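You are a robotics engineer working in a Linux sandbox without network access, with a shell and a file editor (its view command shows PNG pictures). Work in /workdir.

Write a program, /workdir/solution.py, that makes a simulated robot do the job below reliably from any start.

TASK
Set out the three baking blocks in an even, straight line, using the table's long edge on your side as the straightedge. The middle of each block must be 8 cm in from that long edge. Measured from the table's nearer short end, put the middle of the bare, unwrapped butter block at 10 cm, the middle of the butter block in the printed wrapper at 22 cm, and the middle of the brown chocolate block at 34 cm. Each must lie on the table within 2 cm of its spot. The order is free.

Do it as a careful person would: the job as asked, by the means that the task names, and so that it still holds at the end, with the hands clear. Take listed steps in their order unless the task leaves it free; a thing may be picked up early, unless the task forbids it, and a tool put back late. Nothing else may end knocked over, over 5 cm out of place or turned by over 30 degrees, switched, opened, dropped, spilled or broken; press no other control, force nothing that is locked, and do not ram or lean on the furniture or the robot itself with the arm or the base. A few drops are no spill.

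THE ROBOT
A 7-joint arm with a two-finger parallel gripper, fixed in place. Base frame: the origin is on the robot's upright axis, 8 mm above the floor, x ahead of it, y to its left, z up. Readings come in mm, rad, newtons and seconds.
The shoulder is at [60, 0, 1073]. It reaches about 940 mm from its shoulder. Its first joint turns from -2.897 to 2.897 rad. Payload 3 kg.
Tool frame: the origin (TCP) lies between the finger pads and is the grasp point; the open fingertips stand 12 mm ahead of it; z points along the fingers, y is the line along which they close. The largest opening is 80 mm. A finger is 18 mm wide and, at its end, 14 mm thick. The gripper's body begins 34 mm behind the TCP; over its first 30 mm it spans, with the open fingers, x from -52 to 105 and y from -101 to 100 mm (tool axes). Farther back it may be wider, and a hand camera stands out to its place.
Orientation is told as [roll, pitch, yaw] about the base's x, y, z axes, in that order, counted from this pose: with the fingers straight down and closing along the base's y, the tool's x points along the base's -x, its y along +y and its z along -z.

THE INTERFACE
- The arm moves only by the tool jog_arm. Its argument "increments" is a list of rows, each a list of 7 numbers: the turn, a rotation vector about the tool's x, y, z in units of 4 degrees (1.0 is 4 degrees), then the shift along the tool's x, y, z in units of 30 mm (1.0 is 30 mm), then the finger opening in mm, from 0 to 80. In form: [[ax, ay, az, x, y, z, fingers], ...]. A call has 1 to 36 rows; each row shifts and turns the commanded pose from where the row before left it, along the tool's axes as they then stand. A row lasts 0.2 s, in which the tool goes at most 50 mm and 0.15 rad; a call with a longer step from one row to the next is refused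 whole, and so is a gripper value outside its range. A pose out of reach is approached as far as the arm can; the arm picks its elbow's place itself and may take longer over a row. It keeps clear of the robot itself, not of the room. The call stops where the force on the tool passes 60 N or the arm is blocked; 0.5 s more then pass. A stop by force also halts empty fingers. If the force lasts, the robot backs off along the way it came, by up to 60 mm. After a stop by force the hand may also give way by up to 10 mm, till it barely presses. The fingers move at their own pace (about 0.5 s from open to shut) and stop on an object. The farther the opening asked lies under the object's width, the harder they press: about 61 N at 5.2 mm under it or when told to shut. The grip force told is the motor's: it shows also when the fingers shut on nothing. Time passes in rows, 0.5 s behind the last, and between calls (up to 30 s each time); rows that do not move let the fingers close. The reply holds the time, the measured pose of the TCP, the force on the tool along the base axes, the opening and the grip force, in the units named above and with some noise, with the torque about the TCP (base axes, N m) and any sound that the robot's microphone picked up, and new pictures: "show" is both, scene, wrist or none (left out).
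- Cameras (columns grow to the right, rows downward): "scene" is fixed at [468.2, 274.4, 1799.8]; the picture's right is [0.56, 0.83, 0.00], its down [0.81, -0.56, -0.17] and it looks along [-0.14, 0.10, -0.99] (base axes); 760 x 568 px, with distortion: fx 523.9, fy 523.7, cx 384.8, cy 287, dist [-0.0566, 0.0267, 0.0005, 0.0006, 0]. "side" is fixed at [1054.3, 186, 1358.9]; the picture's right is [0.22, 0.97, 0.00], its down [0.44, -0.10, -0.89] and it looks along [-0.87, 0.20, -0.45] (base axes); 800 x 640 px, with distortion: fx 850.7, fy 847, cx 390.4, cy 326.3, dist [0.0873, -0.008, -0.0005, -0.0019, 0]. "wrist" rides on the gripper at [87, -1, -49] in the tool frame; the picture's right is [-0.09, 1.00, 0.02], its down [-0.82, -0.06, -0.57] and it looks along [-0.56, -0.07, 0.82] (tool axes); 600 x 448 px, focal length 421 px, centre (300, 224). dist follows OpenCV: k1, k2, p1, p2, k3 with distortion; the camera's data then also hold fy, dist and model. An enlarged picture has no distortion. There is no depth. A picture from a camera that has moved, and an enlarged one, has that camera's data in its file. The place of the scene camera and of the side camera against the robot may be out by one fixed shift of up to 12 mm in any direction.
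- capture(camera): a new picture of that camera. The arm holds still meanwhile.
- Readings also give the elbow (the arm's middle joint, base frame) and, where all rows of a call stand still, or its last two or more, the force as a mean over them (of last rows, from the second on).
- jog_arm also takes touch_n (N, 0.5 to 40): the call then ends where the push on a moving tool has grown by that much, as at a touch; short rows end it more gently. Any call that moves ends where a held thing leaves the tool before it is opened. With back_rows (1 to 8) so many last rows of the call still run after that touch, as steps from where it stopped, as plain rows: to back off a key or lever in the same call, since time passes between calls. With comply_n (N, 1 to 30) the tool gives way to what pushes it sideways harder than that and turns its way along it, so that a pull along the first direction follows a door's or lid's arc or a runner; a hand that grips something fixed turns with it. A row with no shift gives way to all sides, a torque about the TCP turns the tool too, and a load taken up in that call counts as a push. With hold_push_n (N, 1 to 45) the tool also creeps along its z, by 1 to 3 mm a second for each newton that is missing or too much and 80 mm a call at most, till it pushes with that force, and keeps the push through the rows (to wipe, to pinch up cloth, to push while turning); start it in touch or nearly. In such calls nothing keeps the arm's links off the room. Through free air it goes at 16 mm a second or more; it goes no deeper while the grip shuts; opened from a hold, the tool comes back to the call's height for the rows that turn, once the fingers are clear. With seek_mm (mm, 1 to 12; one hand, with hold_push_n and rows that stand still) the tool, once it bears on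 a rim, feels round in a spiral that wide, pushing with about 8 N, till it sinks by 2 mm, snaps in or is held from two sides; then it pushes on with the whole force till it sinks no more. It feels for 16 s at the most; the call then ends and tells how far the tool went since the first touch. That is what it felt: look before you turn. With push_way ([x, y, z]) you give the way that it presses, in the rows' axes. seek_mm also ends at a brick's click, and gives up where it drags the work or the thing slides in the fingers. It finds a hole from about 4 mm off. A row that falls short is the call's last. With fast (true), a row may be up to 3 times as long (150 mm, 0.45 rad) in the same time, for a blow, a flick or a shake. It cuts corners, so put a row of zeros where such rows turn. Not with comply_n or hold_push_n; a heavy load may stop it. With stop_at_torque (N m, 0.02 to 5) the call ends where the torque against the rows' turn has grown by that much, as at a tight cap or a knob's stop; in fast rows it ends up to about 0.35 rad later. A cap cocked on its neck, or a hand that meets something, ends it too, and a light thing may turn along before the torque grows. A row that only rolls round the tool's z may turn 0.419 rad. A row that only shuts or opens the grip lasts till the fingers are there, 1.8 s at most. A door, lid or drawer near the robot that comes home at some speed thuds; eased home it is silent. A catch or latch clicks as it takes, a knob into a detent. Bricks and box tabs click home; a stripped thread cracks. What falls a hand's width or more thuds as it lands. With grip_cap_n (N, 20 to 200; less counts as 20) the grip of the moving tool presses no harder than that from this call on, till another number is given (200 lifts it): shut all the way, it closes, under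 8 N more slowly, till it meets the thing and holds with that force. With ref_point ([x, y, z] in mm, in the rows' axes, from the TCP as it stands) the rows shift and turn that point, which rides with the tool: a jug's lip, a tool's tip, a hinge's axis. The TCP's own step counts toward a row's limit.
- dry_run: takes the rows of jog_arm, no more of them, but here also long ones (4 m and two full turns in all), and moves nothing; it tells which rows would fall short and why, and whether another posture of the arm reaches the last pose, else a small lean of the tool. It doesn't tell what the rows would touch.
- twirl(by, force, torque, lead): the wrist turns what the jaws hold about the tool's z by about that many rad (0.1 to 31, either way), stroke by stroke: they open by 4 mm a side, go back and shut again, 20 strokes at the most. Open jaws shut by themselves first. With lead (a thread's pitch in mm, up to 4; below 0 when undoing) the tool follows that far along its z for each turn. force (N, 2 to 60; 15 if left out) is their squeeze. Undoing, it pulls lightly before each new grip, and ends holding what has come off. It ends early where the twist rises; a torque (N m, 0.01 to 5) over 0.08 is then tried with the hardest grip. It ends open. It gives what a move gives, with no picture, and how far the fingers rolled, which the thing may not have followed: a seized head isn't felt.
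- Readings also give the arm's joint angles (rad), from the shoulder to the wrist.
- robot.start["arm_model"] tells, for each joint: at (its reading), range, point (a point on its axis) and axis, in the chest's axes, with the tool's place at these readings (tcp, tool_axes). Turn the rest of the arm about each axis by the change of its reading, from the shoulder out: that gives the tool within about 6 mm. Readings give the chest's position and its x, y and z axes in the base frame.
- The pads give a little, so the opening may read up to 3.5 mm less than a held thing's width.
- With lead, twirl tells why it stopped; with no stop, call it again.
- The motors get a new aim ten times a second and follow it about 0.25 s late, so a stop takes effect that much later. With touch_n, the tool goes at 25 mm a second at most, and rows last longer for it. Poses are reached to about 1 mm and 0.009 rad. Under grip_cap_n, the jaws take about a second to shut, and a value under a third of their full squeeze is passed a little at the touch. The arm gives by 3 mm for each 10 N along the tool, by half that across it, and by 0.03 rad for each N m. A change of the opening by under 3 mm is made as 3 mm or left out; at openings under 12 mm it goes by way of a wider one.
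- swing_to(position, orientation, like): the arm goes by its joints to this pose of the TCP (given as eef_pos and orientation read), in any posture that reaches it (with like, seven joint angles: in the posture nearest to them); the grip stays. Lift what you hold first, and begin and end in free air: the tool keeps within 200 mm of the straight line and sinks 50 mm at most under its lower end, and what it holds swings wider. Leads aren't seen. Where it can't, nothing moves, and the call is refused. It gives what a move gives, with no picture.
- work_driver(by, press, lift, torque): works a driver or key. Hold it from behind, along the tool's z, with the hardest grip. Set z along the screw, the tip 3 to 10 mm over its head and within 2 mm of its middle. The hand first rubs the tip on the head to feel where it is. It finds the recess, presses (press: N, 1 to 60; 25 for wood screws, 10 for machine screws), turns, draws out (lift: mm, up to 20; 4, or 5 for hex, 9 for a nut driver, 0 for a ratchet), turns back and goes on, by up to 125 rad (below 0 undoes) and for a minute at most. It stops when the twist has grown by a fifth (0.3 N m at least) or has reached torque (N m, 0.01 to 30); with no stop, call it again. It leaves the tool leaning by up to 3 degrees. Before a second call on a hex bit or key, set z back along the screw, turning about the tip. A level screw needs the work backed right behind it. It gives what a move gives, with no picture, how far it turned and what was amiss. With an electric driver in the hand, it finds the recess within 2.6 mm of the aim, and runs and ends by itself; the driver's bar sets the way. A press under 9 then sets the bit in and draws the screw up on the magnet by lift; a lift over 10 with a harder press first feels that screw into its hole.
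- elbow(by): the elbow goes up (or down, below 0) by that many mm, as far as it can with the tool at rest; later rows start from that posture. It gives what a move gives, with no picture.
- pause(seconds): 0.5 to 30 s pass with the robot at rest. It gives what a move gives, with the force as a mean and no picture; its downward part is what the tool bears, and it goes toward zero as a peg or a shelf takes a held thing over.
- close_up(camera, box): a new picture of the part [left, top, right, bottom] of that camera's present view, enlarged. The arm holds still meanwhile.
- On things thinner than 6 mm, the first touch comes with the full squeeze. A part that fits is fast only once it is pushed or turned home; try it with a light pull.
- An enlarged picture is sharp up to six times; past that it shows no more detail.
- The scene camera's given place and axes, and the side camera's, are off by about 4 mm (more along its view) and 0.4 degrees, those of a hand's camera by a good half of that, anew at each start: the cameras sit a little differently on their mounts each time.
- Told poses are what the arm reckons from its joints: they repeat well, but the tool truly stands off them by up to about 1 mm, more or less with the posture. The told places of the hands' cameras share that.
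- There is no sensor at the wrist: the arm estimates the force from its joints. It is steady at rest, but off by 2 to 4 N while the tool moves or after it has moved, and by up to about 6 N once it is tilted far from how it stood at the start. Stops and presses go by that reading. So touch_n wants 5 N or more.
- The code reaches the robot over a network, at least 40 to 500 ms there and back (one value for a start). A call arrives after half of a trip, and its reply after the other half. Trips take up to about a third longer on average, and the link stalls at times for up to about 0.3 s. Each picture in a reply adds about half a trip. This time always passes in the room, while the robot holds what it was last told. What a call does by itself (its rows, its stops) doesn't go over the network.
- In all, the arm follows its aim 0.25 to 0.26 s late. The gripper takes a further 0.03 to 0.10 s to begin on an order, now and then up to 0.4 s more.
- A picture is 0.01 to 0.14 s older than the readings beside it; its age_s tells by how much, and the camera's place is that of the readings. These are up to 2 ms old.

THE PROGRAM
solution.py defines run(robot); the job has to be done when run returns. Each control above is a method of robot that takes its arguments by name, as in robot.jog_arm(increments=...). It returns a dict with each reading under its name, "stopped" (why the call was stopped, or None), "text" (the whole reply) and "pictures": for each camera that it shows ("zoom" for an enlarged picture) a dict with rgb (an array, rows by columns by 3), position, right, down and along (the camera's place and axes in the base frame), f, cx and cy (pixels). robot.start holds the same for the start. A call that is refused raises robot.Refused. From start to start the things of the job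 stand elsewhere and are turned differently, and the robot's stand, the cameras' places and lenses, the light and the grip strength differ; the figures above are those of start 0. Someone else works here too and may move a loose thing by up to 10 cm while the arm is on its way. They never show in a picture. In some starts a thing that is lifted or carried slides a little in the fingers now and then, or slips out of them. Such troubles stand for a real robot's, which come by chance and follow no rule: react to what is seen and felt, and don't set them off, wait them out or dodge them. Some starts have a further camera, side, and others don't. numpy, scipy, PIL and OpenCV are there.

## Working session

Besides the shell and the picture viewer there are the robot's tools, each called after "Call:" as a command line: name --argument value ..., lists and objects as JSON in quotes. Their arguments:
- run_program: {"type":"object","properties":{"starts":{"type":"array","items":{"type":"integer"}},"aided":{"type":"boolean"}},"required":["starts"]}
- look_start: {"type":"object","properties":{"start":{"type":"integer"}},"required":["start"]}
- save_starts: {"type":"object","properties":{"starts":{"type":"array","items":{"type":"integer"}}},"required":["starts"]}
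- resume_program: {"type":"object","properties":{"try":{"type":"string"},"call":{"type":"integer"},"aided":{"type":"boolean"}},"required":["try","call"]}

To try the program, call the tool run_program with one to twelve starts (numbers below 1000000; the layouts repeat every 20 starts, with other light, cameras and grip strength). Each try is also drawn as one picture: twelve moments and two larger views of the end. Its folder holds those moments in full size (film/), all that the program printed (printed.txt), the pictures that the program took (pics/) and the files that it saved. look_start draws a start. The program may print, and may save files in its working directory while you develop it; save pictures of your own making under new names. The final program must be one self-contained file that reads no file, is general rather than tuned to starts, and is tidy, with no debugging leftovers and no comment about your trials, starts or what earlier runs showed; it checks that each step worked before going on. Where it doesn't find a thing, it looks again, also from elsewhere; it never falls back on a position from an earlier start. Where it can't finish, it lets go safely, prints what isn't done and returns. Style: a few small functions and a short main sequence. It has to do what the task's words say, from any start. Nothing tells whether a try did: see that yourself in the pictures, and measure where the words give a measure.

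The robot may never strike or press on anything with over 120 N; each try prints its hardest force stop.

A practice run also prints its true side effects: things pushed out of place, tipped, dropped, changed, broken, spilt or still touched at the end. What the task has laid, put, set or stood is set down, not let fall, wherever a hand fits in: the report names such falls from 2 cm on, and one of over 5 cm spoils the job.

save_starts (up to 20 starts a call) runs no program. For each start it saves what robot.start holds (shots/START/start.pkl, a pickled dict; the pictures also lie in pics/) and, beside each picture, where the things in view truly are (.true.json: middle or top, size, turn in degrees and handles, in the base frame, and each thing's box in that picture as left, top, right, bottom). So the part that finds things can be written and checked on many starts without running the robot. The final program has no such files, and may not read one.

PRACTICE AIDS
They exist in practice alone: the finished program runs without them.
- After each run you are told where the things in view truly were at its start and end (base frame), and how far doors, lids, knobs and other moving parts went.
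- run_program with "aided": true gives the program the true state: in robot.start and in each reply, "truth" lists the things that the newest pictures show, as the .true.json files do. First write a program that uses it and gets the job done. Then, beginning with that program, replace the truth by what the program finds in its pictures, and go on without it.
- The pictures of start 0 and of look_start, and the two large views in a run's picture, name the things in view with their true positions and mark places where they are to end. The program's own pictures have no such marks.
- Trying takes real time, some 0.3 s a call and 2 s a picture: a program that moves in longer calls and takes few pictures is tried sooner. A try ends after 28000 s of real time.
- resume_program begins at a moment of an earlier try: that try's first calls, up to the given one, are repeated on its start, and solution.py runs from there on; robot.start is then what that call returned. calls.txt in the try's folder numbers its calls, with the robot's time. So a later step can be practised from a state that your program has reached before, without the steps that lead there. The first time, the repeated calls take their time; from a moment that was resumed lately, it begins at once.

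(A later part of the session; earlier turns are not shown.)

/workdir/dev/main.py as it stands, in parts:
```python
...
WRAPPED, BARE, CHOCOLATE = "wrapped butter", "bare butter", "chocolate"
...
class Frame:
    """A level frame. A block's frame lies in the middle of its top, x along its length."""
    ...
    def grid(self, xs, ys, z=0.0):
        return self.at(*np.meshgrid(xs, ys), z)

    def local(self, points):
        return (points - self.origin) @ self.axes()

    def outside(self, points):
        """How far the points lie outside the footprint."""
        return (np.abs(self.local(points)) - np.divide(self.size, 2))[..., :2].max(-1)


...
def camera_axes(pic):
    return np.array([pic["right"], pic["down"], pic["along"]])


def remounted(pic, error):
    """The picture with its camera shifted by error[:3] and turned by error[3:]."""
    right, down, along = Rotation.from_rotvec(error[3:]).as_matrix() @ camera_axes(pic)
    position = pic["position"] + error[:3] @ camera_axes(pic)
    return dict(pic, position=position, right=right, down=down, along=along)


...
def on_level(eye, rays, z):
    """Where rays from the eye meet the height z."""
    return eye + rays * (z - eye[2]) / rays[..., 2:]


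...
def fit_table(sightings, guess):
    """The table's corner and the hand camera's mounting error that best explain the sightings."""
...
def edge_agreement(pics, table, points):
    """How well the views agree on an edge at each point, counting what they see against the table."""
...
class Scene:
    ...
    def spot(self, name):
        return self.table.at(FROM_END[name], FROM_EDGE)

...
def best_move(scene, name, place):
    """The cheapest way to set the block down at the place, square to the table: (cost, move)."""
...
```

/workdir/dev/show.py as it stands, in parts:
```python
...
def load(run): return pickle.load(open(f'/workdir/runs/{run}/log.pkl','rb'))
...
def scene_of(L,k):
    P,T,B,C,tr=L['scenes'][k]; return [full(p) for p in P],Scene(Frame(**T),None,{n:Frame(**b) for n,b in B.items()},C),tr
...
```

View /workdir/dev/a.png

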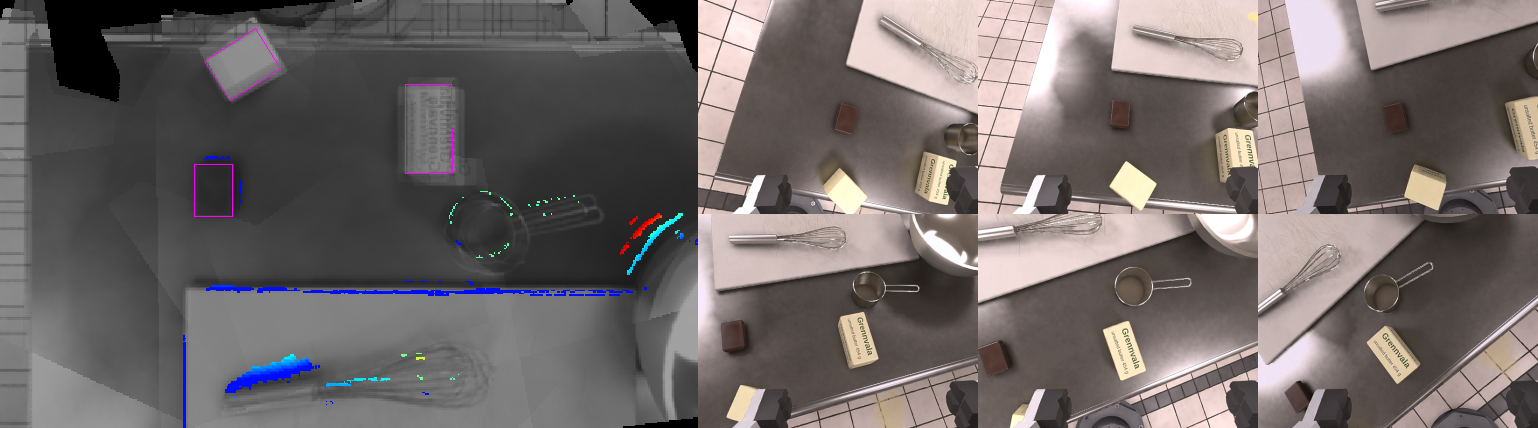

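```bash
cd /workdir && cat dev/main.py
```

```text
"""Sets two butter blocks and a chocolate block out in a line along the table's long edge.

The hand camera measures the table's corner, then surveys the top. One block is moved at a
time and the top is surveyed anew after each attempt, until all are seen on their spots.
Lengths are in mm, angles in rad.
"""
from dataclasses import dataclass, replace
from itertools import product

import cv2
import numpy as np
from scipy import ndimage as ndi
from scipy.optimize import least_squares
from scipy.spatial import KDTree
from scipy.spatial.transform import Rotation

WRAPPED, BARE, CHOCOLATE = "wrapped butter", "bare butter", "chocolate"
SIZES = {WRAPPED: (118, 62, 62), BARE: (80, 62, 58), CHOCOLATE: (70, 50, 20)}  # nominal
FROM_END = {BARE: 100, WRAPPED: 220, CHOCOLATE: 340}
FROM_EDGE = 80
ON_SPOT = 9  # a block seen farther than this from its spot is set down again
MAX_ROUNDS = 14

WORKTOP = 900.0  # usual height of a worktop; it only aims the looks that measure this one
SHOULDER = np.array([60.0, 0.0, 1073.0])
MAX_STRETCH = 710  # shoulder to wrist, a little short of a straight elbow
WRIST_TURNS = np.radians([-95, 195])  # the hand's yaw, counted from the arm's bearing
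OPEN = 80
GRIP_N = 20
TOUCH_N = 6


class Failed(Exception):
    """A step did not work."""


# ---------------------------------------------------------------- geometry

@dataclass
class Frame:
    """A level frame. A block's frame lies in the middle of its top, x along its length."""
    origin: np.ndarray
    yaw: float
    size: tuple = (0, 0, 0)
    way: int = 1  # -1 mirrors x

    def axes(self):
        return Rotation.from_euler("z", self.yaw).as_matrix() * [self.way, 1, 1]

    def at(self, x, y, z=0.0):
        return self.origin + np.stack(np.broadcast_arrays(x, y, z), -1) @ self.axes().T

    def grid(self, xs, ys, z=0.0):
        return self.at(*np.meshgrid(xs, ys), z)

    def local(self, points):
        return (points - self.origin) @ self.axes()

    def outside(self, points):
        """How far the points lie outside the footprint."""
        return (np.abs(self.local(points)) - np.divide(self.size, 2))[..., :2].max(-1)


def tool_axes(angles):
    return Rotation.from_euler("xyz", angles).as_matrix() * [-1, 1, -1]


def bearing(point):
    return np.arctan2(point[1] - SHOULDER[1], point[0] - SHOULDER[0])


def wound(yaw, point):
    """The yaw, give or take full turns, nearest to the middle of the wrist's range."""
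    low = bearing(point) + WRIST_TURNS.mean() - np.pi
    return low + (yaw - low) % (2 * np.pi)


def reachable(tcp, angles):
    down = tool_axes(angles)[:, 2]
    flange = tcp - 207 * down - SHOULDER
    stretch = np.hypot(flange @ down, np.linalg.norm(np.cross(flange, down)) - 88)
    turn = wound(angles[2], tcp) - bearing(tcp)
    return stretch < MAX_STRETCH and WRIST_TURNS[0] < turn < WRIST_TURNS[1]


def hand_boxes(opening):
    """Finger ends, knuckles, body and cameras as [x, y, z] ranges in the tool frame."""
    gap = opening / 2
    fingers = [[(-9, 9), sorted((side * gap, side * (gap + thick))), (-34, end)]
               for thick, end in ((14, 12), (26, -14)) for side in (1, -1)]
    body = [[(-26, 26), (-102, 102), (-200, -34)], [(-53, 112), (-25, 25), (-200, -42)]]
    return np.array(fingers + body, float)


def corners(box):
    return np.array(list(product(*box)))


# ---------------------------------------------------------------- pictures

def camera_axes(pic):
    return np.array([pic["right"], pic["down"], pic["along"]])


def remounted(pic, error):
    """The picture with its camera shifted by error[:3] and turned by error[3:]."""
    right, down, along = Rotation.from_rotvec(error[3:]).as_matrix() @ camera_axes(pic)
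    position = pic["position"] + error[:3] @ camera_axes(pic)
    return dict(pic, position=position, right=right, down=down, along=along)


def project(pic, points):
    ray = (points - pic["position"]) @ camera_axes(pic).T
    flat = ray[..., :2] / np.maximum(ray[..., 2:], 1.0)
    k1, k2 = pic.get("dist", (0, 0))[:2]
    r2 = np.minimum((flat ** 2).sum(-1, keepdims=True), 1.5)
    return np.float32(pic["f"] * (1 + r2 * (k1 + r2 * k2)) * flat + [pic["cx"], pic["cy"]])


def prepared(pic, hidden=()):
    """Adds log colours (lightness, red over green, green over blue) and a mask of the clear view."""
    logs = np.log(cv2.GaussianBlur(np.float32(pic["rgb"]), (0, 0), 0.8) + 15)
    clear = np.ones(logs.shape[:2], np.uint8)
    for solid in hidden:
        cv2.fillConvexPoly(clear, cv2.convexHull(np.int32(project(pic, solid))), 0)
    colour = logs @ np.float32([[1 / 3, 1, 0], [1 / 3, -1, 1], [1 / 3, 0, -1]])
    return dict(pic, colour=colour, clear=clear)


def sample(pic, points):
    """The picture's colours at a grid of points, and whether it shows them."""
    pixels = project(pic, points)
    colour = cv2.remap(pic["colour"], pixels, None, cv2.INTER_LINEAR, borderMode=cv2.BORDER_REPLICATE)
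    return colour, cv2.remap(pic["clear"], pixels, None, cv2.INTER_NEAREST) > 0


def sample_all(pics, points):
    return map(np.array, zip(*(sample(pic, points) for pic in pics)))


def contrast(colour, sigma, axes):
    return np.linalg.norm(ndi.gaussian_gradient_magnitude(colour * [1, 2, 2], sigma, axes=axes), axis=-1)


def on_level(eye, rays, z):
    """Where rays from the eye meet the height z."""
    return eye + rays * (z - eye[2]) / rays[..., 2:]


# ---------------------------------------------------------------- the arm

class Hand:
    """Moves the tool, checks that it arrived, and takes pictures with the hand camera."""

    def __init__(self, robot):
        self.robot, self.state = robot, robot.start
        self.fingers = OPEN
        self.camera_error = np.zeros(6)
        camera = robot.start["pictures"]["wrist"]
        self.eye = (camera["position"] - self.tcp) @ self.axes
        self.gaze = camera["along"] @ self.axes

    @property
    def tcp(self):
        return np.array(self.state["eef_pos"])

    @property
    def axes(self):
        return tool_axes(self.state["orientation"])

    def check_at(self, tcp):
        if np.linalg.norm(self.tcp - tcp) > 5:
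            raise Failed(f"the hand fell short of its aim ({self.state['stopped']})")

    def swing(self, tcp, angles):
        """Goes through free air to a pose, ending with the elbow up."""
        heading = bearing(tcp - 207 * tool_axes(angles)[:, 2])
        upright = np.array([heading, 0.2, 0, 1.7, 0, 1.1, heading - wound(angles[2], tcp)])
        try:
            self.state = self.robot.swing_to(position=tcp.tolist(), orientation=np.array(angles).tolist(),
                                             like=upright.tolist())
        except self.robot.Refused as refusal:
            raise Failed(f"a pose is out of reach ({refusal})") from None
        self.check_at(tcp)

    def jog(self, tcp, turn=0.0, step=25.0, **options):
        """Goes straight toward a place, `step` a row at most, turning about the vertical."""
        count = int(max(np.linalg.norm(tcp - self.tcp) / step, abs(turn) / 0.11)) + 1
        spin, shift = np.array([0, 0, turn / count]), (tcp - self.tcp) / count
        rows = [[*np.degrees(spin @ self.axes) / 4,
                 *Rotation.from_rotvec(-i * spin).apply(shift) @ self.axes / 30, self.fingers]
                for i in range(count)]
        for first in range(0, count, 36):
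            self.state = self.robot.jog_arm(increments=np.array(rows[first:first + 36]).tolist(), **options)
            if self.state["stopped"]:
                break

    def move(self, tcp, turn=0.0, step=25.0, **options):
        self.jog(tcp, turn, step, **options)
        self.check_at(tcp)

    def set_fingers(self, opening):
        self.fingers = float(opening)
        self.state = self.robot.jog_arm(increments=[[0] * 6 + [self.fingers]] * 3, grip_cap_n=GRIP_N)

    def picture(self):
        pic = remounted(self.robot.capture(camera="wrist")["pictures"]["wrist"], self.camera_error)
        fingers = hand_boxes(self.state["opening"])[:4] + [-5, 5]
        return prepared(pic, [self.tcp + corners(box) @ self.axes.T for box in fingers])

    def look(self, eye, target, turn=3.05):
        """A picture of the target from the eye, with the hand turned so far from the arm's bearing."""
        upright = Rotation.from_euler("z", bearing(eye) + turn)
        lean, _ = Rotation.align_vectors(target - eye, upright.apply(self.gaze * [-1, 1, -1]))
        angles = (lean * upright).as_euler("xyz")
        self.swing(eye - tool_axes(angles) @ self.eye, angles)
        return self.picture()


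# ---------------------------------------------------------------- the table

def rough_edge(pic):
    """The near edge of the widest dark, even surface in reach, as a frame with y pointing inward."""
    points = Frame(np.array([0, 0, WORKTOP]), 0).grid(*[np.arange(-1100, 1100, 3.0)] * 2)
    colour, seen = sample(pic, points)
    sharp = seen & (ndi.gaussian_gradient_magnitude(colour[..., 0], 0.8) > 0.035)
    even = ndi.binary_erosion(seen & ~sharp)
    wide = ndi.binary_erosion(even, iterations=14) & (np.abs(np.hypot(*points.T[:2]).T - 600) < 200)
    if not wide.any():
        raise Failed("no table is in view")
    patches = ndi.label(even)[0]
    top = patches == np.bincount(patches[wide], np.exp(-2 * colour[wide, 0])).argmax()
    inside, rim = points[top][::20], points[ndi.binary_dilation(top, iterations=2) & sharp]
    lines = []
    for yaw in np.radians(np.arange(0, 360, 0.5)):
        inward = np.array([-np.sin(yaw), np.cos(yaw), 0])
        offsets = np.percentile(inside @ inward, 6) - np.arange(0, 80, 2.0)
        votes = (np.abs(rim @ inward - offsets[:, None]) < 4).sum(1) * (offsets > 250)
        lines.append((votes.max(), Frame(offsets[votes.argmax()] * inward + [0, 0, WORKTOP], yaw)))
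    return max(lines, key=lambda line: line[0])[1]


def border_in_strip(pic, line, x, reach):
    """The y at which the tiled floor gives way to the even table, in a strip across the line."""
    ys = np.arange(-reach, reach, 1.0)
    colour, seen = sample(pic, line.grid(np.arange(x - 30.0, x + 30), ys))
    seen, grey = seen.all(1), colour[..., 0]
    pattern = np.abs(ndi.gaussian_filter(grey, 1.2, order=(0, 1))).max(1)
    tiled = np.cumsum(np.log2(np.clip(pattern / 0.03, 0.5, 2)) * seen)
    if tiled.max() < 15 or tiled.max() - tiled[-1] < 10:
        return np.nan
    near = np.abs(ys - ys[tiled.argmax()]) <= 4
    return ys[near][np.gradient(grey.mean(1))[near].argmin()]


def find_border(pic, line, xs, reach):
    """Two points on the straight border that most strips across the line agree on."""
    ys = np.array([border_in_strip(pic, line, x, reach) for x in xs])
    level = ys - np.linspace(-0.08, 0.08, 17)[:, None] * xs
    agreeing = (np.abs(level[:, None] - level[..., None]) < 2).reshape(-1, len(xs))
    good = agreeing[agreeing.sum(1).argmax()]
    if good.sum() < 5:
        raise Failed("the table's edge is not in view")
    ends = xs[good][[0, -1]]
    return line.at(ends, np.polyval(np.polyfit(xs[good], ys[good], 1), ends))


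def find_borders(pic, table, reach):
    """Points on the long edge and on the short end, near where `table` has them."""
    end = Frame(table.origin, table.yaw - table.way * np.pi / 2, way=-table.way)
    return (find_border(pic, table, np.arange(40.0, 380, 10), 70),
            find_border(pic, end, np.arange(55.0, 260, 10), reach))


def fit_table(sightings, guess):
    """The table's corner and the hand camera's mounting error that best explain the sightings."""
    def table_of(p):
        return replace(guess, origin=guess.origin + p[:3], yaw=guess.yaw + p[3])

    def misfit(p):
        table, errors = table_of(p), [p[2:3] / 50, p[4:] / [3, 3, 4, 0.005, 0.005, 0.005]]
        for pic, borders in sightings:
            true = remounted(pic, p[4:])
            for points, axis, sag in zip(borders, (1, 0), (20, 0)):  # the long edge is rounded down
                rays = (points - pic["position"]) @ camera_axes(pic).T @ camera_axes(true)
                errors.append(table.local(on_level(true["position"], rays, table.origin[2] - sag))[:, axis])
        return np.concatenate(errors)

    fit = least_squares(misfit, np.zeros(10), x_scale="jac", loss="soft_l1")
    if np.median(np.abs(fit.fun)) > 2:
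        raise Failed("the views of the table's corner disagree")
    return table_of(fit.x), fit.x[4:]


def measure_corner(hand, guess):
    """Finds the corner near the guess and measures it from several sides."""
    pic = hand.look(guess.at(0, 0, 400), guess.origin)
    table, _ = fit_table([(pic, find_borders(pic, guess, 250))], guess)
    looks = [((15, 15, 280), (15, 15), -1.1), ((15, 15, 280), (40, 40), 1.9), ((140, 15, 460), (140, 15), 3.05),
             ((280, 15, 300), (40, 70), 3.05), ((170, 15, 240), (60, 60), 2.4)]
    sightings = []
    for eye, target, turn in looks:
        try:
            pic = hand.look(table.at(*eye), table.at(*target), turn)
            sightings.append((pic, find_borders(pic, table, 90)))
        except Failed as trouble:
            print(f"Leaving out one view of the corner: {trouble}.")
    if len(sightings) < len(looks) - 1:
        raise Failed("too few views show the table's corner")
    table, error = fit_table(sightings, table)
    hand.camera_error = hand.camera_error + error
    return table


def find_table(hand):
    """The frame in the table's nearer corner: x along the long edge, y inward, z = 0 on top."""
    for distance, way in product((250, 450, 100), (1, -1)):
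        try:
            edge = rough_edge(prepared(hand.robot.capture(camera="scene")["pictures"]["scene"]))
            return measure_corner(hand, Frame(edge.at(-way * distance, 0), edge.yaw, way=way))
        except Failed as trouble:
            print(f"Looking elsewhere for the table's corner: {trouble}.")
    raise Failed("the table's corner was not found")


# ---------------------------------------------------------------- things on the table

def likeness(name, colour):
    """How well colours, taken against the table's, suit the block: 0 to 1."""
    light, red, yellow = np.moveaxis(colour, -1, 0)
    if name == CHOCOLATE:
        return np.interp(red, (0.04, 0.16), (0, 1)) * (light < 0.4)
    return np.interp(np.maximum(yellow, yellow + red), (0.02, 0.1), (0.3, 1)) * np.interp(light, (0.15, 0.45), (0, 1))


def search_block(name, pics, steel, area, xs, ys, others=()):
    """The likeliest place of the block's top on a 2 mm grid, by colour and outline, and its score."""
    points = area.grid(xs, ys)
    colours, seen = sample_all(pics, points)
    share = seen / np.maximum(seen.sum(0), 1)
    tint = (share * likeness(name, colours - steel)).sum(0)
    edges = (share * np.minimum(contrast(colours, 0.8, (1, 2)) / 0.12, 1)).sum(0)
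    for other in others:
        tint[other.outside(points) < 0] = -1
    stencil = Frame(area.origin, area.yaw, way=area.way).grid(*[np.arange(-80, 81, 2)] * 2)
    found = []
    for yaw in area.yaw + np.radians(np.arange(-90, 90, 5)):
        out = Frame(area.origin, yaw, SIZES[name]).outside(stencil)
        face, rim, around = (part / part.sum() for part in (out < -2, np.abs(out) < 1.9, np.abs(out - 6) < 3))
        score = cv2.filter2D(tint, -1, face - around / 2).clip(0) * cv2.filter2D(edges, -1, rim)
        found.append((Frame(points.reshape(-1, 3)[score.argmax()], yaw, SIZES[name]), score.max()))
    return max(found, key=lambda match: match[1])


def side_offset(pics, block, quarter, half):
    """How far outward one half of one side of the block's top is seen to lie."""
    side = Frame(block.origin, block.yaw + quarter * np.pi / 2)
    out, along = np.roll(block.size[:2], quarter) / 2
    steps = np.arange(-8, 8.1, 0.5)
    colours, seen = sample_all(pics, side.grid(out + steps, half * along * np.linspace(0.1, 0.85, 20)))
    change = contrast(colours.mean(1), 2, (1,)) * seen.all((1, 2))[:, None]
    strength = (change / (change.max(1, keepdims=True) + 0.02)).sum(0) + 0.01
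    return steps[(strength * np.exp(-(steps / 10) ** 2)).argmax()]


def refine_block(pics, block):
    """Fits the block's outline to the edges in the pictures."""
    for _ in range(3):
        offsets = np.array([[side_offset(pics, block, quarter, half) for half in (-1, 1)] for quarter in range(4)])
        ahead, behind = offsets.mean(1).reshape(2, 2)
        levers = 0.475 * np.tile(block.size[1::-1], 2)
        turn = (offsets[:, 0] - offsets[:, 1]) @ levers / (levers @ levers)
        block = Frame(block.at(*(ahead - behind) / 2), block.yaw + turn, block.size)
    return block


def edge_agreement(pics, table, points):
    """How well the views agree on an edge at each point, counting what they see against the table."""
    colours, seen = sample_all(pics, points)
    for pic, shown in zip(pics, seen):
        behind = table.local(on_level(pic["position"], points - pic["position"], table.origin[2]))
        shown &= (behind[..., 0] > 8) & (behind[..., 1] > 30)
    down, across = np.gradient(colours[..., 0], axis=(1, 2))
    edges = (across + 1j * down) * seen
    edges /= np.sqrt(ndi.uniform_filter(np.abs(edges) ** 2, (1, 5, 5)) + 0.03 ** 2)
    count = seen.sum(0)
    return (np.abs(edges.sum(0)) ** 2 - (np.abs(edges) ** 2).sum(0)) / np.maximum(count * (count - 1), 6)


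def find_clutter(pics, table, xs, ys):
    """Points on the edges of whatever stands on the table, at the heights where the views agree."""
    heights = np.arange(-15, 94, 3.0)
    here = np.array([edge_agreement(pics, table, table.grid(xs, ys, z)) for z in heights])
    patch = ndi.uniform_filter(here, (1, 5, 5))
    sharpest = (patch == patch.max(0)) & (patch > 0.9 * ndi.maximum_filter(patch.max(0), 7))
    z, y, x = np.nonzero(sharpest & (patch > 0.4) & (here > 0.7) & (heights > -10)[:, None, None])
    points = table.at(xs[x], ys[y], np.maximum(heights[z], 14))  # an edge on the top is a low thing's foot
    return points[KDTree(points).query_ball_point(points, 12, return_length=True) >= 4]


@dataclass
class Scene:
    table: Frame
    steel: np.ndarray  # the table's colour
    blocks: dict
    clutter: np.ndarray

    def spot(self, name):
        return self.table.at(FROM_END[name], FROM_EDGE)

    def distance(self, name):
        return np.linalg.norm((self.blocks[name].origin - self.spot(name))[:2])

    def misplaced(self):
        return [name for name in self.blocks if self.distance(name) > ON_SPOT]


def read_scene(pics, table):
    xs, ys = np.arange(-30, 900, 2.0), np.arange(-40, 530, 2.0)
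    colours, seen = sample_all(pics, table.grid(np.arange(20, 600, 10), np.arange(40, 240, 10)))
    steel, blocks = np.median(colours[seen], axis=0), {}
    clutter = find_clutter(pics, table, xs, ys)
    for name, size in SIZES.items():
        level = replace(table, origin=table.at(0, 0, size[2]))
        block, score = search_block(name, pics, steel, level, xs, ys, blocks.values())
        if score > 0.25:
            blocks[name] = refine_block(pics, block)
            clutter = clutter[blocks[name].outside(clutter) > 8]
    return Scene(table, steel, blocks, clutter)


def survey(hand, table):
    """Looks over the table from six places, and from others if a block is not found."""
    looks = [((110, 190), (230, 240)), ((240, 30), (250, 240)), ((370, 210), (270, 240)),
             ((420, 30), (520, 200)), ((510, 200), (560, 200)), ((650, 80), (600, 190))]
    for shift in ((0, 0), (50, -40), (-50, 20)):
        pics = []
        for eye, target in looks:
            try:
                pics.append(hand.look(table.at(*np.add(eye, shift), 490), table.at(*np.add(target, shift))))
            except Failed as trouble:
                print(f"Leaving out one view of the table: {trouble}.")
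        if len(pics) >= 4 and len((scene := read_scene(pics, table)).blocks) == len(SIZES):
            return scene
    raise Failed("not all three blocks were found")


# ---------------------------------------------------------------- planning

@dataclass
class Grip:
    """How the hand holds a block, in the block's frame."""
    quarter: int  # quarter turns of the hand against the block
    lean: float  # about the line along which the fingers close
    shift: float  # from the block's middle, along the gripped faces
    depth: float  # of the TCP under the block's top
    width: float
    opening: float

    def pose(self, block):
        yaw = block.yaw + self.quarter * np.pi / 2
        return Frame(block.origin, yaw).at(self.shift, 0, -self.depth), (0, self.lean, yaw)


@dataclass
class Move:
    name: str
    grip: Grip
    source: Frame
    target: Frame  # its yaw differs from the source's by the turn that the wrist makes
    lift: float


def grips(block):
    """Ways to hold the block, each with its cost, the plainest first."""
    options = []
    for quarter, lean, shift, depth, play in product(range(4), range(0, 37, 6), (0, 10, -10, 20, -20), (20, 10), (24, 10)):
        width = block.size[1 - quarter % 2]
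        grip = Grip(quarter, np.radians(lean), shift, min(depth, block.size[2] - 16 - lean / 12),
                    width, min(width + play, OPEN))
        if width <= OPEN - 8 and grip not in (known for _, known in options[-4:]):
            options.append((0.4 * lean + abs(shift) * np.prod(block.size) / 2e5 + 20 - depth, grip))
    return sorted(options, key=lambda option: option[0])


def top_points(block):
    xs, ys = (np.linspace(-side / 2, side / 2, int(side / 5)) for side in block.size[:2])
    return block.grid(xs, ys).reshape(-1, 3)


def tightness(grip, block, obstacles):
    """The cost of having the open hand at the block: zero with room to spare, infinite with none."""
    tcp, angles = grip.pose(block)
    if not reachable(tcp, angles):
        return np.inf
    points = (np.vstack([obstacles, top_points(block)]) - tcp) @ tool_axes(angles)
    low, high = np.moveaxis(hand_boxes(grip.opening), -1, 0)[:, :, None]
    room = np.linalg.norm(np.maximum(low - points, points - high).clip(0), axis=-1).min(1)
    return np.inf if room.min() < 1.5 else (np.maximum(9 - room, 0) ** 2).sum()


def carry_height(source, target, obstacles):
    """The lift that takes the block clear over everything along its way."""
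    foot, tallest = source.origin[2] - source.size[2], 0
    for part in np.linspace(0, 1, 25)[1:-1]:
        passing = Frame(source.origin + part * (target.origin - source.origin),
                        source.yaw + part * (target.yaw - source.yaw), source.size)
        tallest = (obstacles[passing.outside(obstacles) < 28, 2] - foot).max(initial=tallest)
    return tallest + 18


def best_move(scene, name, place):
    """The cheapest way to set the block down at the place, square to the table: (cost, move)."""
    block, best = scene.blocks[name], (np.inf, None)
    obstacles = np.vstack([scene.clutter] + [top_points(b) for b in scene.blocks.values() if b is not block])
    goal = replace(block, origin=place + [0, 0, block.size[2]])
    near_block, near_goal = (obstacles[frame.outside(obstacles) < 130] for frame in (block, goal))
    for cost, grip in grips(block):
        if cost >= best[0]:
            break
        cost += tightness(grip, block, near_block)
        yaw = wound(grip.pose(block)[1][2], block.origin)
        for quarter in range(4 if cost < best[0] else 0):
            turn = wound(scene.table.yaw + (quarter + grip.quarter) * np.pi / 2, place) - yaw
            target = replace(goal, yaw=block.yaw + turn)
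            total = cost + 4 * abs(turn) + 15 * (quarter % 2 == 0) + tightness(grip, target, near_goal)
            if total < best[0] and total + (lift := carry_height(block, target, obstacles)) - 18 < best[0]:
                best = total + lift - 18, Move(name, grip, block, target, lift)
    return best


def best_plan(scene, first_steps=None):
    """The cheapest order that puts every block on its spot: (cost, first move)."""
    steps = first_steps or [(name, scene.spot(name)) for name in scene.misplaced()]
    best = (np.inf if steps else 0, None)
    for name, place in steps:
        cost, move = best_move(scene, name, place)
        if cost < best[0]:
            cost += best_plan(replace(scene, blocks={**scene.blocks, name: move.target}))[0]
        if cost < best[0]:
            best = cost, move
    return best


def next_move(scene):
    """The move to make now; where the blocks are in each other's way, one is first put aside."""
    _, move = best_plan(scene)
    if move is None:
        places = [place for place in scene.table.grid(range(100, 600, 120), (110, 230)).reshape(-1, 3)
                  if np.linalg.norm((scene.clutter - place)[:, :2], axis=1).min(initial=np.inf) > 85]
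        _, move = best_plan(scene, list(product(scene.blocks, places)))
    if move is None:
        raise Failed("the hand has no room to move the blocks")
    return move


# ---------------------------------------------------------------- moving a block

def last_look(hand, scene, move):
    """The block's place as seen from just above it; fails if it is no longer where it was."""
    pics, block, span = [hand.picture()], move.source, np.arange(-130, 131, 2.0)
    seen, score = search_block(move.name, pics, scene.steel, block, span, span)
    seen = refine_block(pics, seen)
    if score < 0.15 or np.linalg.norm(seen.origin - block.origin) > 9 or abs(seen.yaw - block.yaw) > 0.12:
        raise Failed("it is not where it was")
    closing = hand.axes[:, 1]
    return replace(seen, origin=block.origin + closing * ((seen.origin - block.origin) @ closing))


def check_held(hand, grip):
    if not -7 < hand.state["opening"] - grip.width < 5:
        raise Failed("it is not in the fingers")


def pick(hand, scene, move):
    tcp, angles = move.grip.pose(move.source)
    back = -tool_axes(angles)[:, 2]
    hand.swing(tcp + 190 * back - 40 * np.array([np.cos(bearing(tcp)), np.sin(bearing(tcp)), 0]), angles)
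    hand.move(tcp + 110 * back)
    hand.move(tcp + (move.grip.depth + 40) * back, touch_n=TOUCH_N + 2)
    seen = last_look(hand, scene, move)
    hand.set_fingers(move.grip.opening)
    tcp, _ = move.grip.pose(seen)
    hand.move(tcp + (move.grip.depth + 24) * back, seen.yaw - move.source.yaw, touch_n=TOUCH_N + 2)
    hand.move(tcp, step=3, touch_n=TOUCH_N)
    hand.set_fingers(0)
    check_held(hand, move.grip)


def carry(hand, move):
    tcp, angles = move.grip.pose(move.target)
    hand.move(hand.tcp + [0, 0, move.lift], step=10)
    check_held(hand, move.grip)
    turn = wound(angles[2], tcp) - wound(hand.state["orientation"][2], hand.tcp)
    hand.move(tcp + [0, 0, move.lift], turn, step=20)
    check_held(hand, move.grip)


def let_go(hand, move):
    """Lowers what is held until it bears on something, opens and draws the hand clear."""
    level = move.grip.pose(move.source)[0][2]
    if hand.fingers == 0 and hand.state["opening"] > 10 and hand.tcp[2] > level + 3:
        for height, step in ((12, 5), (-5, 1.5)):
            hand.jog(np.append(hand.tcp[:2], min(level + height, hand.tcp[2])), step=step, touch_n=TOUCH_N)
    hand.set_fingers(move.grip.opening)
    hand.move(hand.tcp - 80 * hand.axes[:, 2], step=15)
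    hand.fingers = OPEN
    hand.move(Frame(hand.tcp, bearing(hand.tcp)).at(-40, 0, 100))


def transfer(hand, scene, move):
    """One attempt at a move; the hand ends empty and clear whatever happens."""
    try:
        pick(hand, scene, move)
        carry(hand, move)
    except Failed as trouble:
        print(f"Broke off moving the {move.name}: {trouble}.")
    finally:
        let_go(hand, move)


def run(robot):
    hand, left = Hand(robot), list(SIZES)
    try:
        table = find_table(hand)
        scene = survey(hand, table)
        for _ in range(MAX_ROUNDS):
            if not (left := scene.misplaced()):
                print("All three blocks lie on their spots.")
                return
            transfer(hand, scene, next_move(scene))
            scene = survey(hand, table)
        raise Failed("too many attempts")
    except (Failed, robot.Refused) as trouble:
        print(f"Not finished: {trouble}. Not seen on its spot: {', '.join(left)}.")
```

```bash
cd /workdir && cat dev/debug_tail.py dev/show.py dev/common.py dev/t7.py; ls runs; ls runs/012_start0
```

```text
# ---- development instrumentation
import pickle, time as _t
np.set_printoptions(precision=1, suppress=True, linewidth=200)
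LOG = dict(fit=[], scenes=[], looks=[], calls=[], moves=[])
_NM = {'butter block': WRAPPED, 'opened butter block': BARE, 'chocolate block': CHOCOLATE}
TRUTH = {}
_out = open('debug.txt', 'w')
def dbg(*a): print(*a, file=_out, flush=True)
def _slim(p): return {k: v for k, v in p.items() if k != 'colour'}
class _Spy:
    def __init__(s, r): s.r = r; s.start = r.start; s.Refused = r.Refused
    def __getattr__(s, n):
        def call(**kw):
            x = getattr(s.r, n)(**kw)
            TRUTH.update({_NM.get(t['name'], t['name']): t for t in x.get('truth', [])})
            if n != 'capture':
                LOG['calls'].append((n, kw, {k: v for k, v in x.items() if k != 'pictures'}))
                dbg('   ', n, len(kw.get('increments', [])), kw.get('touch_n', ''), x['time'], x['eef_pos'], x['ft_force'], x['opening'], x['finger_force'], x['stopped'], x.get('sound', ''), np.array(x['joint angles']))
            return x
        return call
_fit, _read, _next, _last, _run, _search = fit_table, read_scene, next_move, last_look, run, search_block
def fit_table(s, g):
    LOG['fit'].append(([(_slim(p), b) for p, b in s], vars(g)))
    t, e = _fit(s, g); dbg('TABLE', t.origin, round(np.degrees(t.yaw), 2), e[:3], e[3:] * 1000); LOG['table'] = vars(t); return t, e
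def search_block(name, pics, steel, area, *a):
    b, s = _search(name, pics, steel, area, *a); dbg('  search', name, len(pics), round(s, 2), b.origin)
    if len(pics) == 1: LOG['looks'].append((name, _slim(pics[0]), steel, vars(area), dict(TRUTH)))
    return b, s
def read_scene(pics, table):
    t0 = _t.process_time(); s = _read(pics, table)
    LOG['scenes'].append(([_slim(p) for p in pics], vars(table), {k: vars(b) for k, b in s.blocks.items()}, s.clutter, dict(TRUTH)))
    dbg('SCENE', round(_t.process_time() - t0, 1), len(s.clutter), *[(k[:4], table.local(b.origin)[:2], b.origin[:2] - TRUTH[k]['centre'][:2] if k in TRUTH else '') for k, b in s.blocks.items()]); return s
def next_move(scene):
    t0 = _t.process_time(); m = _next(scene)
    LOG['moves'].append((m.name, vars(m.grip), m.lift, scene.table.local(m.target.origin)))
    dbg('MOVE', round(_t.process_time() - t0, 1), m.name, np.array(list(vars(m.grip).values())), scene.table.local(m.target.origin), 'turn', round(np.degrees(m.target.yaw - m.source.yaw)), 'lift', round(m.lift)); return m
def last_look(hand, scene, move):
    b = _last(hand, scene, move); dbg('LOOK', move.source.local(b.origin), round(np.degrees(b.yaw - move.source.yaw), 1), b.local(np.array(TRUTH[move.name]['centre']))[:2] if move.name in TRUTH else ''); return b
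def run(robot):
    try: _run(_Spy(robot))
    finally: pickle.dump(LOG, open('log.pkl', 'wb'))
import sys; sys.path.insert(0,'dev')
from t7 import *
def load(run): return pickle.load(open(f'/workdir/runs/{run}/log.pkl','rb'))
def full(p): return dict(prepared(p),clear=p['clear'])
def scene_of(L,k):
    P,T,B,C,tr=L['scenes'][k]; return [full(p) for p in P],Scene(Frame(**T),None,{n:Frame(**b) for n,b in B.items()},C),tr
def draw(P,S,zoom=1.5):
    T=S.table;xs,ys=np.arange(-30,900,2.),np.arange(-40,530,2.);C=T.local(S.clutter)
    c,m=sample_all(P,T.grid(xs,ys,10));im=cv2.cvtColor((np.exp((c[...,0]*m).sum(0)/np.maximum(m.sum(0),1))*.6).astype(np.uint8),8)
    im[((C[:,1]+40)/2).round().astype(int),((C[:,0]+30)/2).round().astype(int)]=cv2.applyColorMap((C[:,2]*2.5).astype(np.uint8)[:,None],cv2.COLORMAP_JET)[:,0]
    im=cv2.resize(im,None,fx=zoom,fy=zoom,interpolation=0)
    for b in S.blocks.values():
        q=(T.local(b.at(np.array([1,1,-1,-1])*b.size[0]/2,np.array([1,-1,-1,1])*b.size[1]/2))[:,:2]+[31,41])/2*zoom
        cv2.polylines(im,[np.int32(q)],True,(255,0,255))
    return im
if __name__=='__main__':
    P,S,_=scene_of(load(sys.argv[1]),int(sys.argv[2]));im=draw(P,S)
    r=[cv2.resize(p['rgb'][...,::-1],(280,im.shape[0]//2),interpolation=cv2.INTER_AREA) for p in P];r+=[r[0]*0]*(6-len(r))
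    cv2.imwrite('dev/a.png',np.hstack([im[:im.shape[0]//2*2],np.vstack([np.hstack(r[:3]),np.hstack(r[3:6])])]))
import json,pickle,glob,os,numpy as np
np.set_printoptions(precision=1,suppress=True,linewidth=200)
STARTS=sorted(int(os.path.basename(d)) for d in glob.glob('/workdir/shots/*'))
def start(i): return pickle.load(open(f'/workdir/shots/{i}/start.pkl','rb'))
def things(i):
    T={}
    for f in glob.glob(f'/workdir/shots/{i}/pics/*.true.json'):
        for t in json.load(open(f))['things']: T[t['name']]=t
    return T
LAY={}
for i in STARTS[::-1]: LAY.setdefault(i%20,{}).update(things(i))
def logs():
    for s in range(20):
        yield s,pickle.load(open(f'/workdir/runs/{"009" if s<10 else "010"}_start{s}/log.pkl','rb'))
import sys; sys.path.insert(0,'dev')
from common import *
from main import *
def tf(l):
    t=LAY[l%20]['front work table'];F=Frame(np.array(t['top']),np.radians(t['yaw']+90));return Frame(F.at(-905,-377.5),F.yaw)
def prep(p):
    A=tool_axes(p['euler']); return prepared(p,[p['tcp']+corners(b)@A.T for b in hand_boxes(80)[:4]+[-5,5]])
if __name__=='__main__':
  for s,D in logs():
    e=rough_edge(prepared(D['start']['pictures']['scene']));g=Frame(e.at(-250,0),e.yaw);p=prep(D['edge'][0])
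    t,_=fit_table([(p,find_borders(p,g,250))],g)
    def pat(xs,ys):
        c,m=sample(p,tf(s).grid(xs,ys));return np.abs(ndi.gaussian_filter(c[...,0],1.2,order=(0,1))).max(1)*100
    print(s,tf(s).local(t.origin),np.percentile(pat(np.arange(60,120.),np.arange(-50,-12.)),[10,50]),np.percentile(pat(np.arange(60,120.),np.arange(10,60.)),[50,90]))
002_start6
004_start6
005_start6
009_start0
009_start1
009_start2
009_start3
009_start4
009_start5
009_start6
009_start7
009_start8
009_start9
010_start10
010_start11
010_start12
010_start13
010_start14
010_start15
010_start16
010_start17
010_start18
010_start19
011_start0
012_start0
calls.txt
debug.txt
film
film.png
log.pkl
pics
printed.txt
solution.py
```

```bash
cd /workdir && cat runs/012_start0/debug.txt | cut -c1-220; cat runs/012_start0/printed.txt; nproc; python3 dev/show.py 012_start0 0
```

```text
    swing_to 0  7.4 [202.9, 510.4, 1210.6] [-0.3, -1.2, 0.3] 80.1 0.1 None  [ 1.4 -0.4 -0.1  2.3 -0.3  0.6 -2.9]
TABLE [157.6 595.2 900.1] 313.01 [0. 0. 0.] [0. 0. 0.]
    swing_to 0  14.4 [220.0, 611.9, 1090.8] [3.3, -2.6, -0.5] 80.1 0.1 None  [0.8 0.5 0.4 1.4 0.3 1.6 0.9]
    swing_to 0  19.2 [146.8, 582.6, 1085.9] [-1.6, -0.7, -0.5] 80.1 0.1 None  [ 1.6  0.1  0.   1.9 -0.8  1.2 -1.3]
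    swing_to 0  23.1 [247.9, 460.8, 1271.0] [-0.9, 0.4, -1.0] 80.1 0.0 None  [ 1.2 -0.5 -0.   2.3 -0.2  0.8 -2.9]
    swing_to 0  26.0 [296.9, 420.7, 1125.0] [-1.8, -1.4, -1.7] 80.1 0.0 None  [ 1.3 -0.5 -0.2  2.7  0.7  0.  -3.1]
    swing_to 0  30.0 [228.9, 501.8, 1060.0] [-0.2, -0.9, -0.1] 80.1 0.2 None  [ 1.  -0.2  0.2  2.5 -0.8  0.3 -1.3]
TABLE [152.1 596.3 887.5] 312.52 [-3.4  2.6  1.5] [ 1.6  2.7 -2.5]
    swing_to 0  34.0 [372.5, 591.7, 1292.6] [0.4, -0.4, 0.2] 80.1 0.1 None  [ 1.1  0.  -0.   1.7 -0.4  0.8 -3. ]
    swing_to 0  37.0 [343.7, 425.1, 1279.0] [-2.0, 0.6, -1.3] 80.1 0.0 None  [ 1.  -0.6 -0.1  2.5 -0.7  0.3 -2.6]
    swing_to 0  39.6 [515.1, 452.8, 1287.8] [-0.9, -0.1, 0.1] 80.1 0.0 None  [ 0.9 -0.1 -0.1  1.9 -0.   0.7 -2.9]
    swing_to 0  42.4 [459.7, 283.9, 1280.1] [-0.5, -1.1, -1.0] 80.1 0.0 None  [ 0.7 -0.6 -0.1  2.5 -0.7  0.4 -2.7]
    swing_to 0  45.2 [613.4, 322.8, 1288.6] [0.2, 0.2, 0.8] 80.1 0.0 None  [ 0.8 -0.1 -0.2  1.8 -0.3  0.8 -2.9]
    swing_to 0  47.5 [615.4, 180.2, 1284.4] [-0.7, 0.8, -0.4] 80.1 0.1 None  [ 0.6 -0.3 -0.3  2.1 -0.2  0.6 -2.7]
  search wrapped butter 6 0.66 [615.7 286.  949.5]
  search bare butter 6 0.72 [383.4 412.2 945.5]
  search chocolate 6 0.4 [481.3 548.1 907.5]
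SCENE 5.0 1978 ('wrap', array([540.9, 130.6]), array([-2.1, -0.1])) ('bare', array([292.7,  45.2]), array([-0.8,  0.1])) ('choc', array([253.8, 213.1]), array([-0.3, -0.7]))
Not finished: the hand has no room to move the blocks. Not seen on its spot: wrapped butter, bare butter, chocolate.
2
```

View /workdir/dev/a.png

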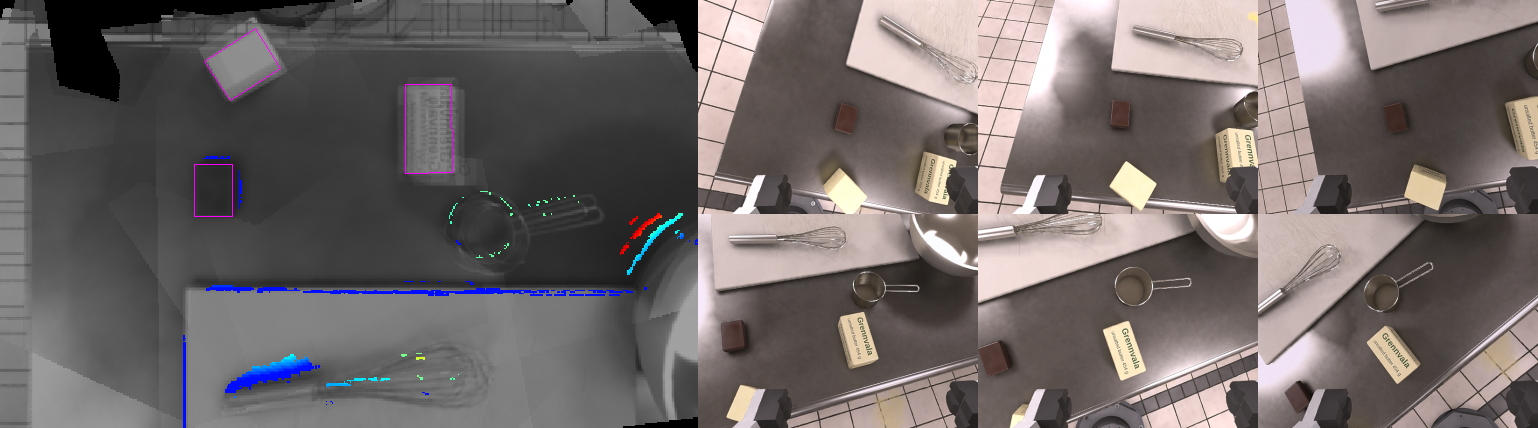

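```bash
cd /workdir && cat > dev/t8.py <<'E'
from show import *
L=load('012_start0');P,S,tr=scene_of(L,0)
for n in S.blocks: print(n,best_move(S,n,S.spot(n))[0])
S2=replace(S,clutter=S.clutter[S.blocks[CHOCOLATE].outside(S.clutter)>20])
for n in S.blocks: print(n,best_move(S2,n,S.spot(n))[0])
# height of tops by edge agreement
for n,b in S.blocks.items():
    print(n,tr[n]['top'] if 'top' in tr[n] else tr[n],b.origin)
    pts=lambda z:b.grid(np.arange(-70,70,1.),np.arange(-70,70,1.),z)
    rim=np.abs(b.outside(pts(0)))<3
    print([ (z,round(float(edge_agreement(P,S.table,pts(z))[rim].mean()),2)) for z in range(-12,8,2)])
s,g=L['fit'][-1];s=[(p,b) for p,b in s];g=Frame(**g)
t,e=fit_table(s,g)
for pic,borders in s:
    true=remounted(pic,e)
    print([t.local(on_level(true['position'],(pts-pic['position'])@camera_axes(pic).T@camera_axes(true),t.origin[2]-sag))[:,:2].round(1).tolist() for pts,sag in zip(borders,(20,0))])
E
cd /workdir && python3 dev/t8.py
```

```text
wrapped butter 79.26043595292948
bare butter 4.003829560301298
chocolate inf
wrapped butter 79.26043595292948
bare butter 4.003829560301298
chocolate 110.35259556328515
wrapped butter {'name': 'butter block', 'centre': [616.0, 286.0, 913.0], 'size': [118.0, 62.0, 62.0], 'yaw': -137.0, 'tilt': 0, 'foot_top_z': [882.0, 944.0]} [613.9 285.9 949.5]
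[(-12, 0.64), (-10, 0.66), (-8, 0.58), (-6, 0.46), (-4, 0.34), (-2, 0.24), (0, 0.17), (2, 0.11), (4, 0.06), (6, 0.03)]
bare butter {'name': 'opened butter block', 'centre': [384.0, 411.0, 911.0], 'size': [80.0, 62.0, 58.0], 'yaw': 103.0, 'tilt': 0, 'foot_top_z': [882.0, 940.0]} [383.2 411.1 945.5]
[(-12, 0.25), (-10, 0.3), (-8, 0.33), (-6, 0.31), (-4, 0.25), (-2, 0.18), (0, 0.13), (2, 0.09), (4, 0.07), (6, 0.04)]
chocolate {'name': 'chocolate block', 'centre': [481.0, 554.0, 892.0], 'size': [70.0, 50.0, 20.0], 'yaw': -137.0, 'tilt': 0, 'foot_top_z': [882.0, 902.0]} [480.7 553.3 907.5]
[(-12, 0.2), (-10, 0.18), (-8, 0.12), (-6, 0.08), (-4, 0.05), (-2, 0.02), (0, 0.01), (2, -0.0), (4, -0.01), (6, -0.0)]
[[[52.6, 0.4], [141.6, -0.5]], [[-2.6, 60.3], [1.2, 143.5]]]
[[[42.1, -0.8], [219.2, 0.4]], [[-0.3, 60.4], [1.9, 247.5]]]
[[[34.1, -0.3], [226.3, -0.2]], [[0.2, 55.2], [-0.5, 198.5]]]
[[[34.1, 0.2], [212.6, 0.3]], [[7.0, 58.0], [-0.1, 215.0]]]
[[[32.4, 0.5], [157.7, -0.1]], [[-0.5, 60.4], [-0.8, 271.5]]]
```

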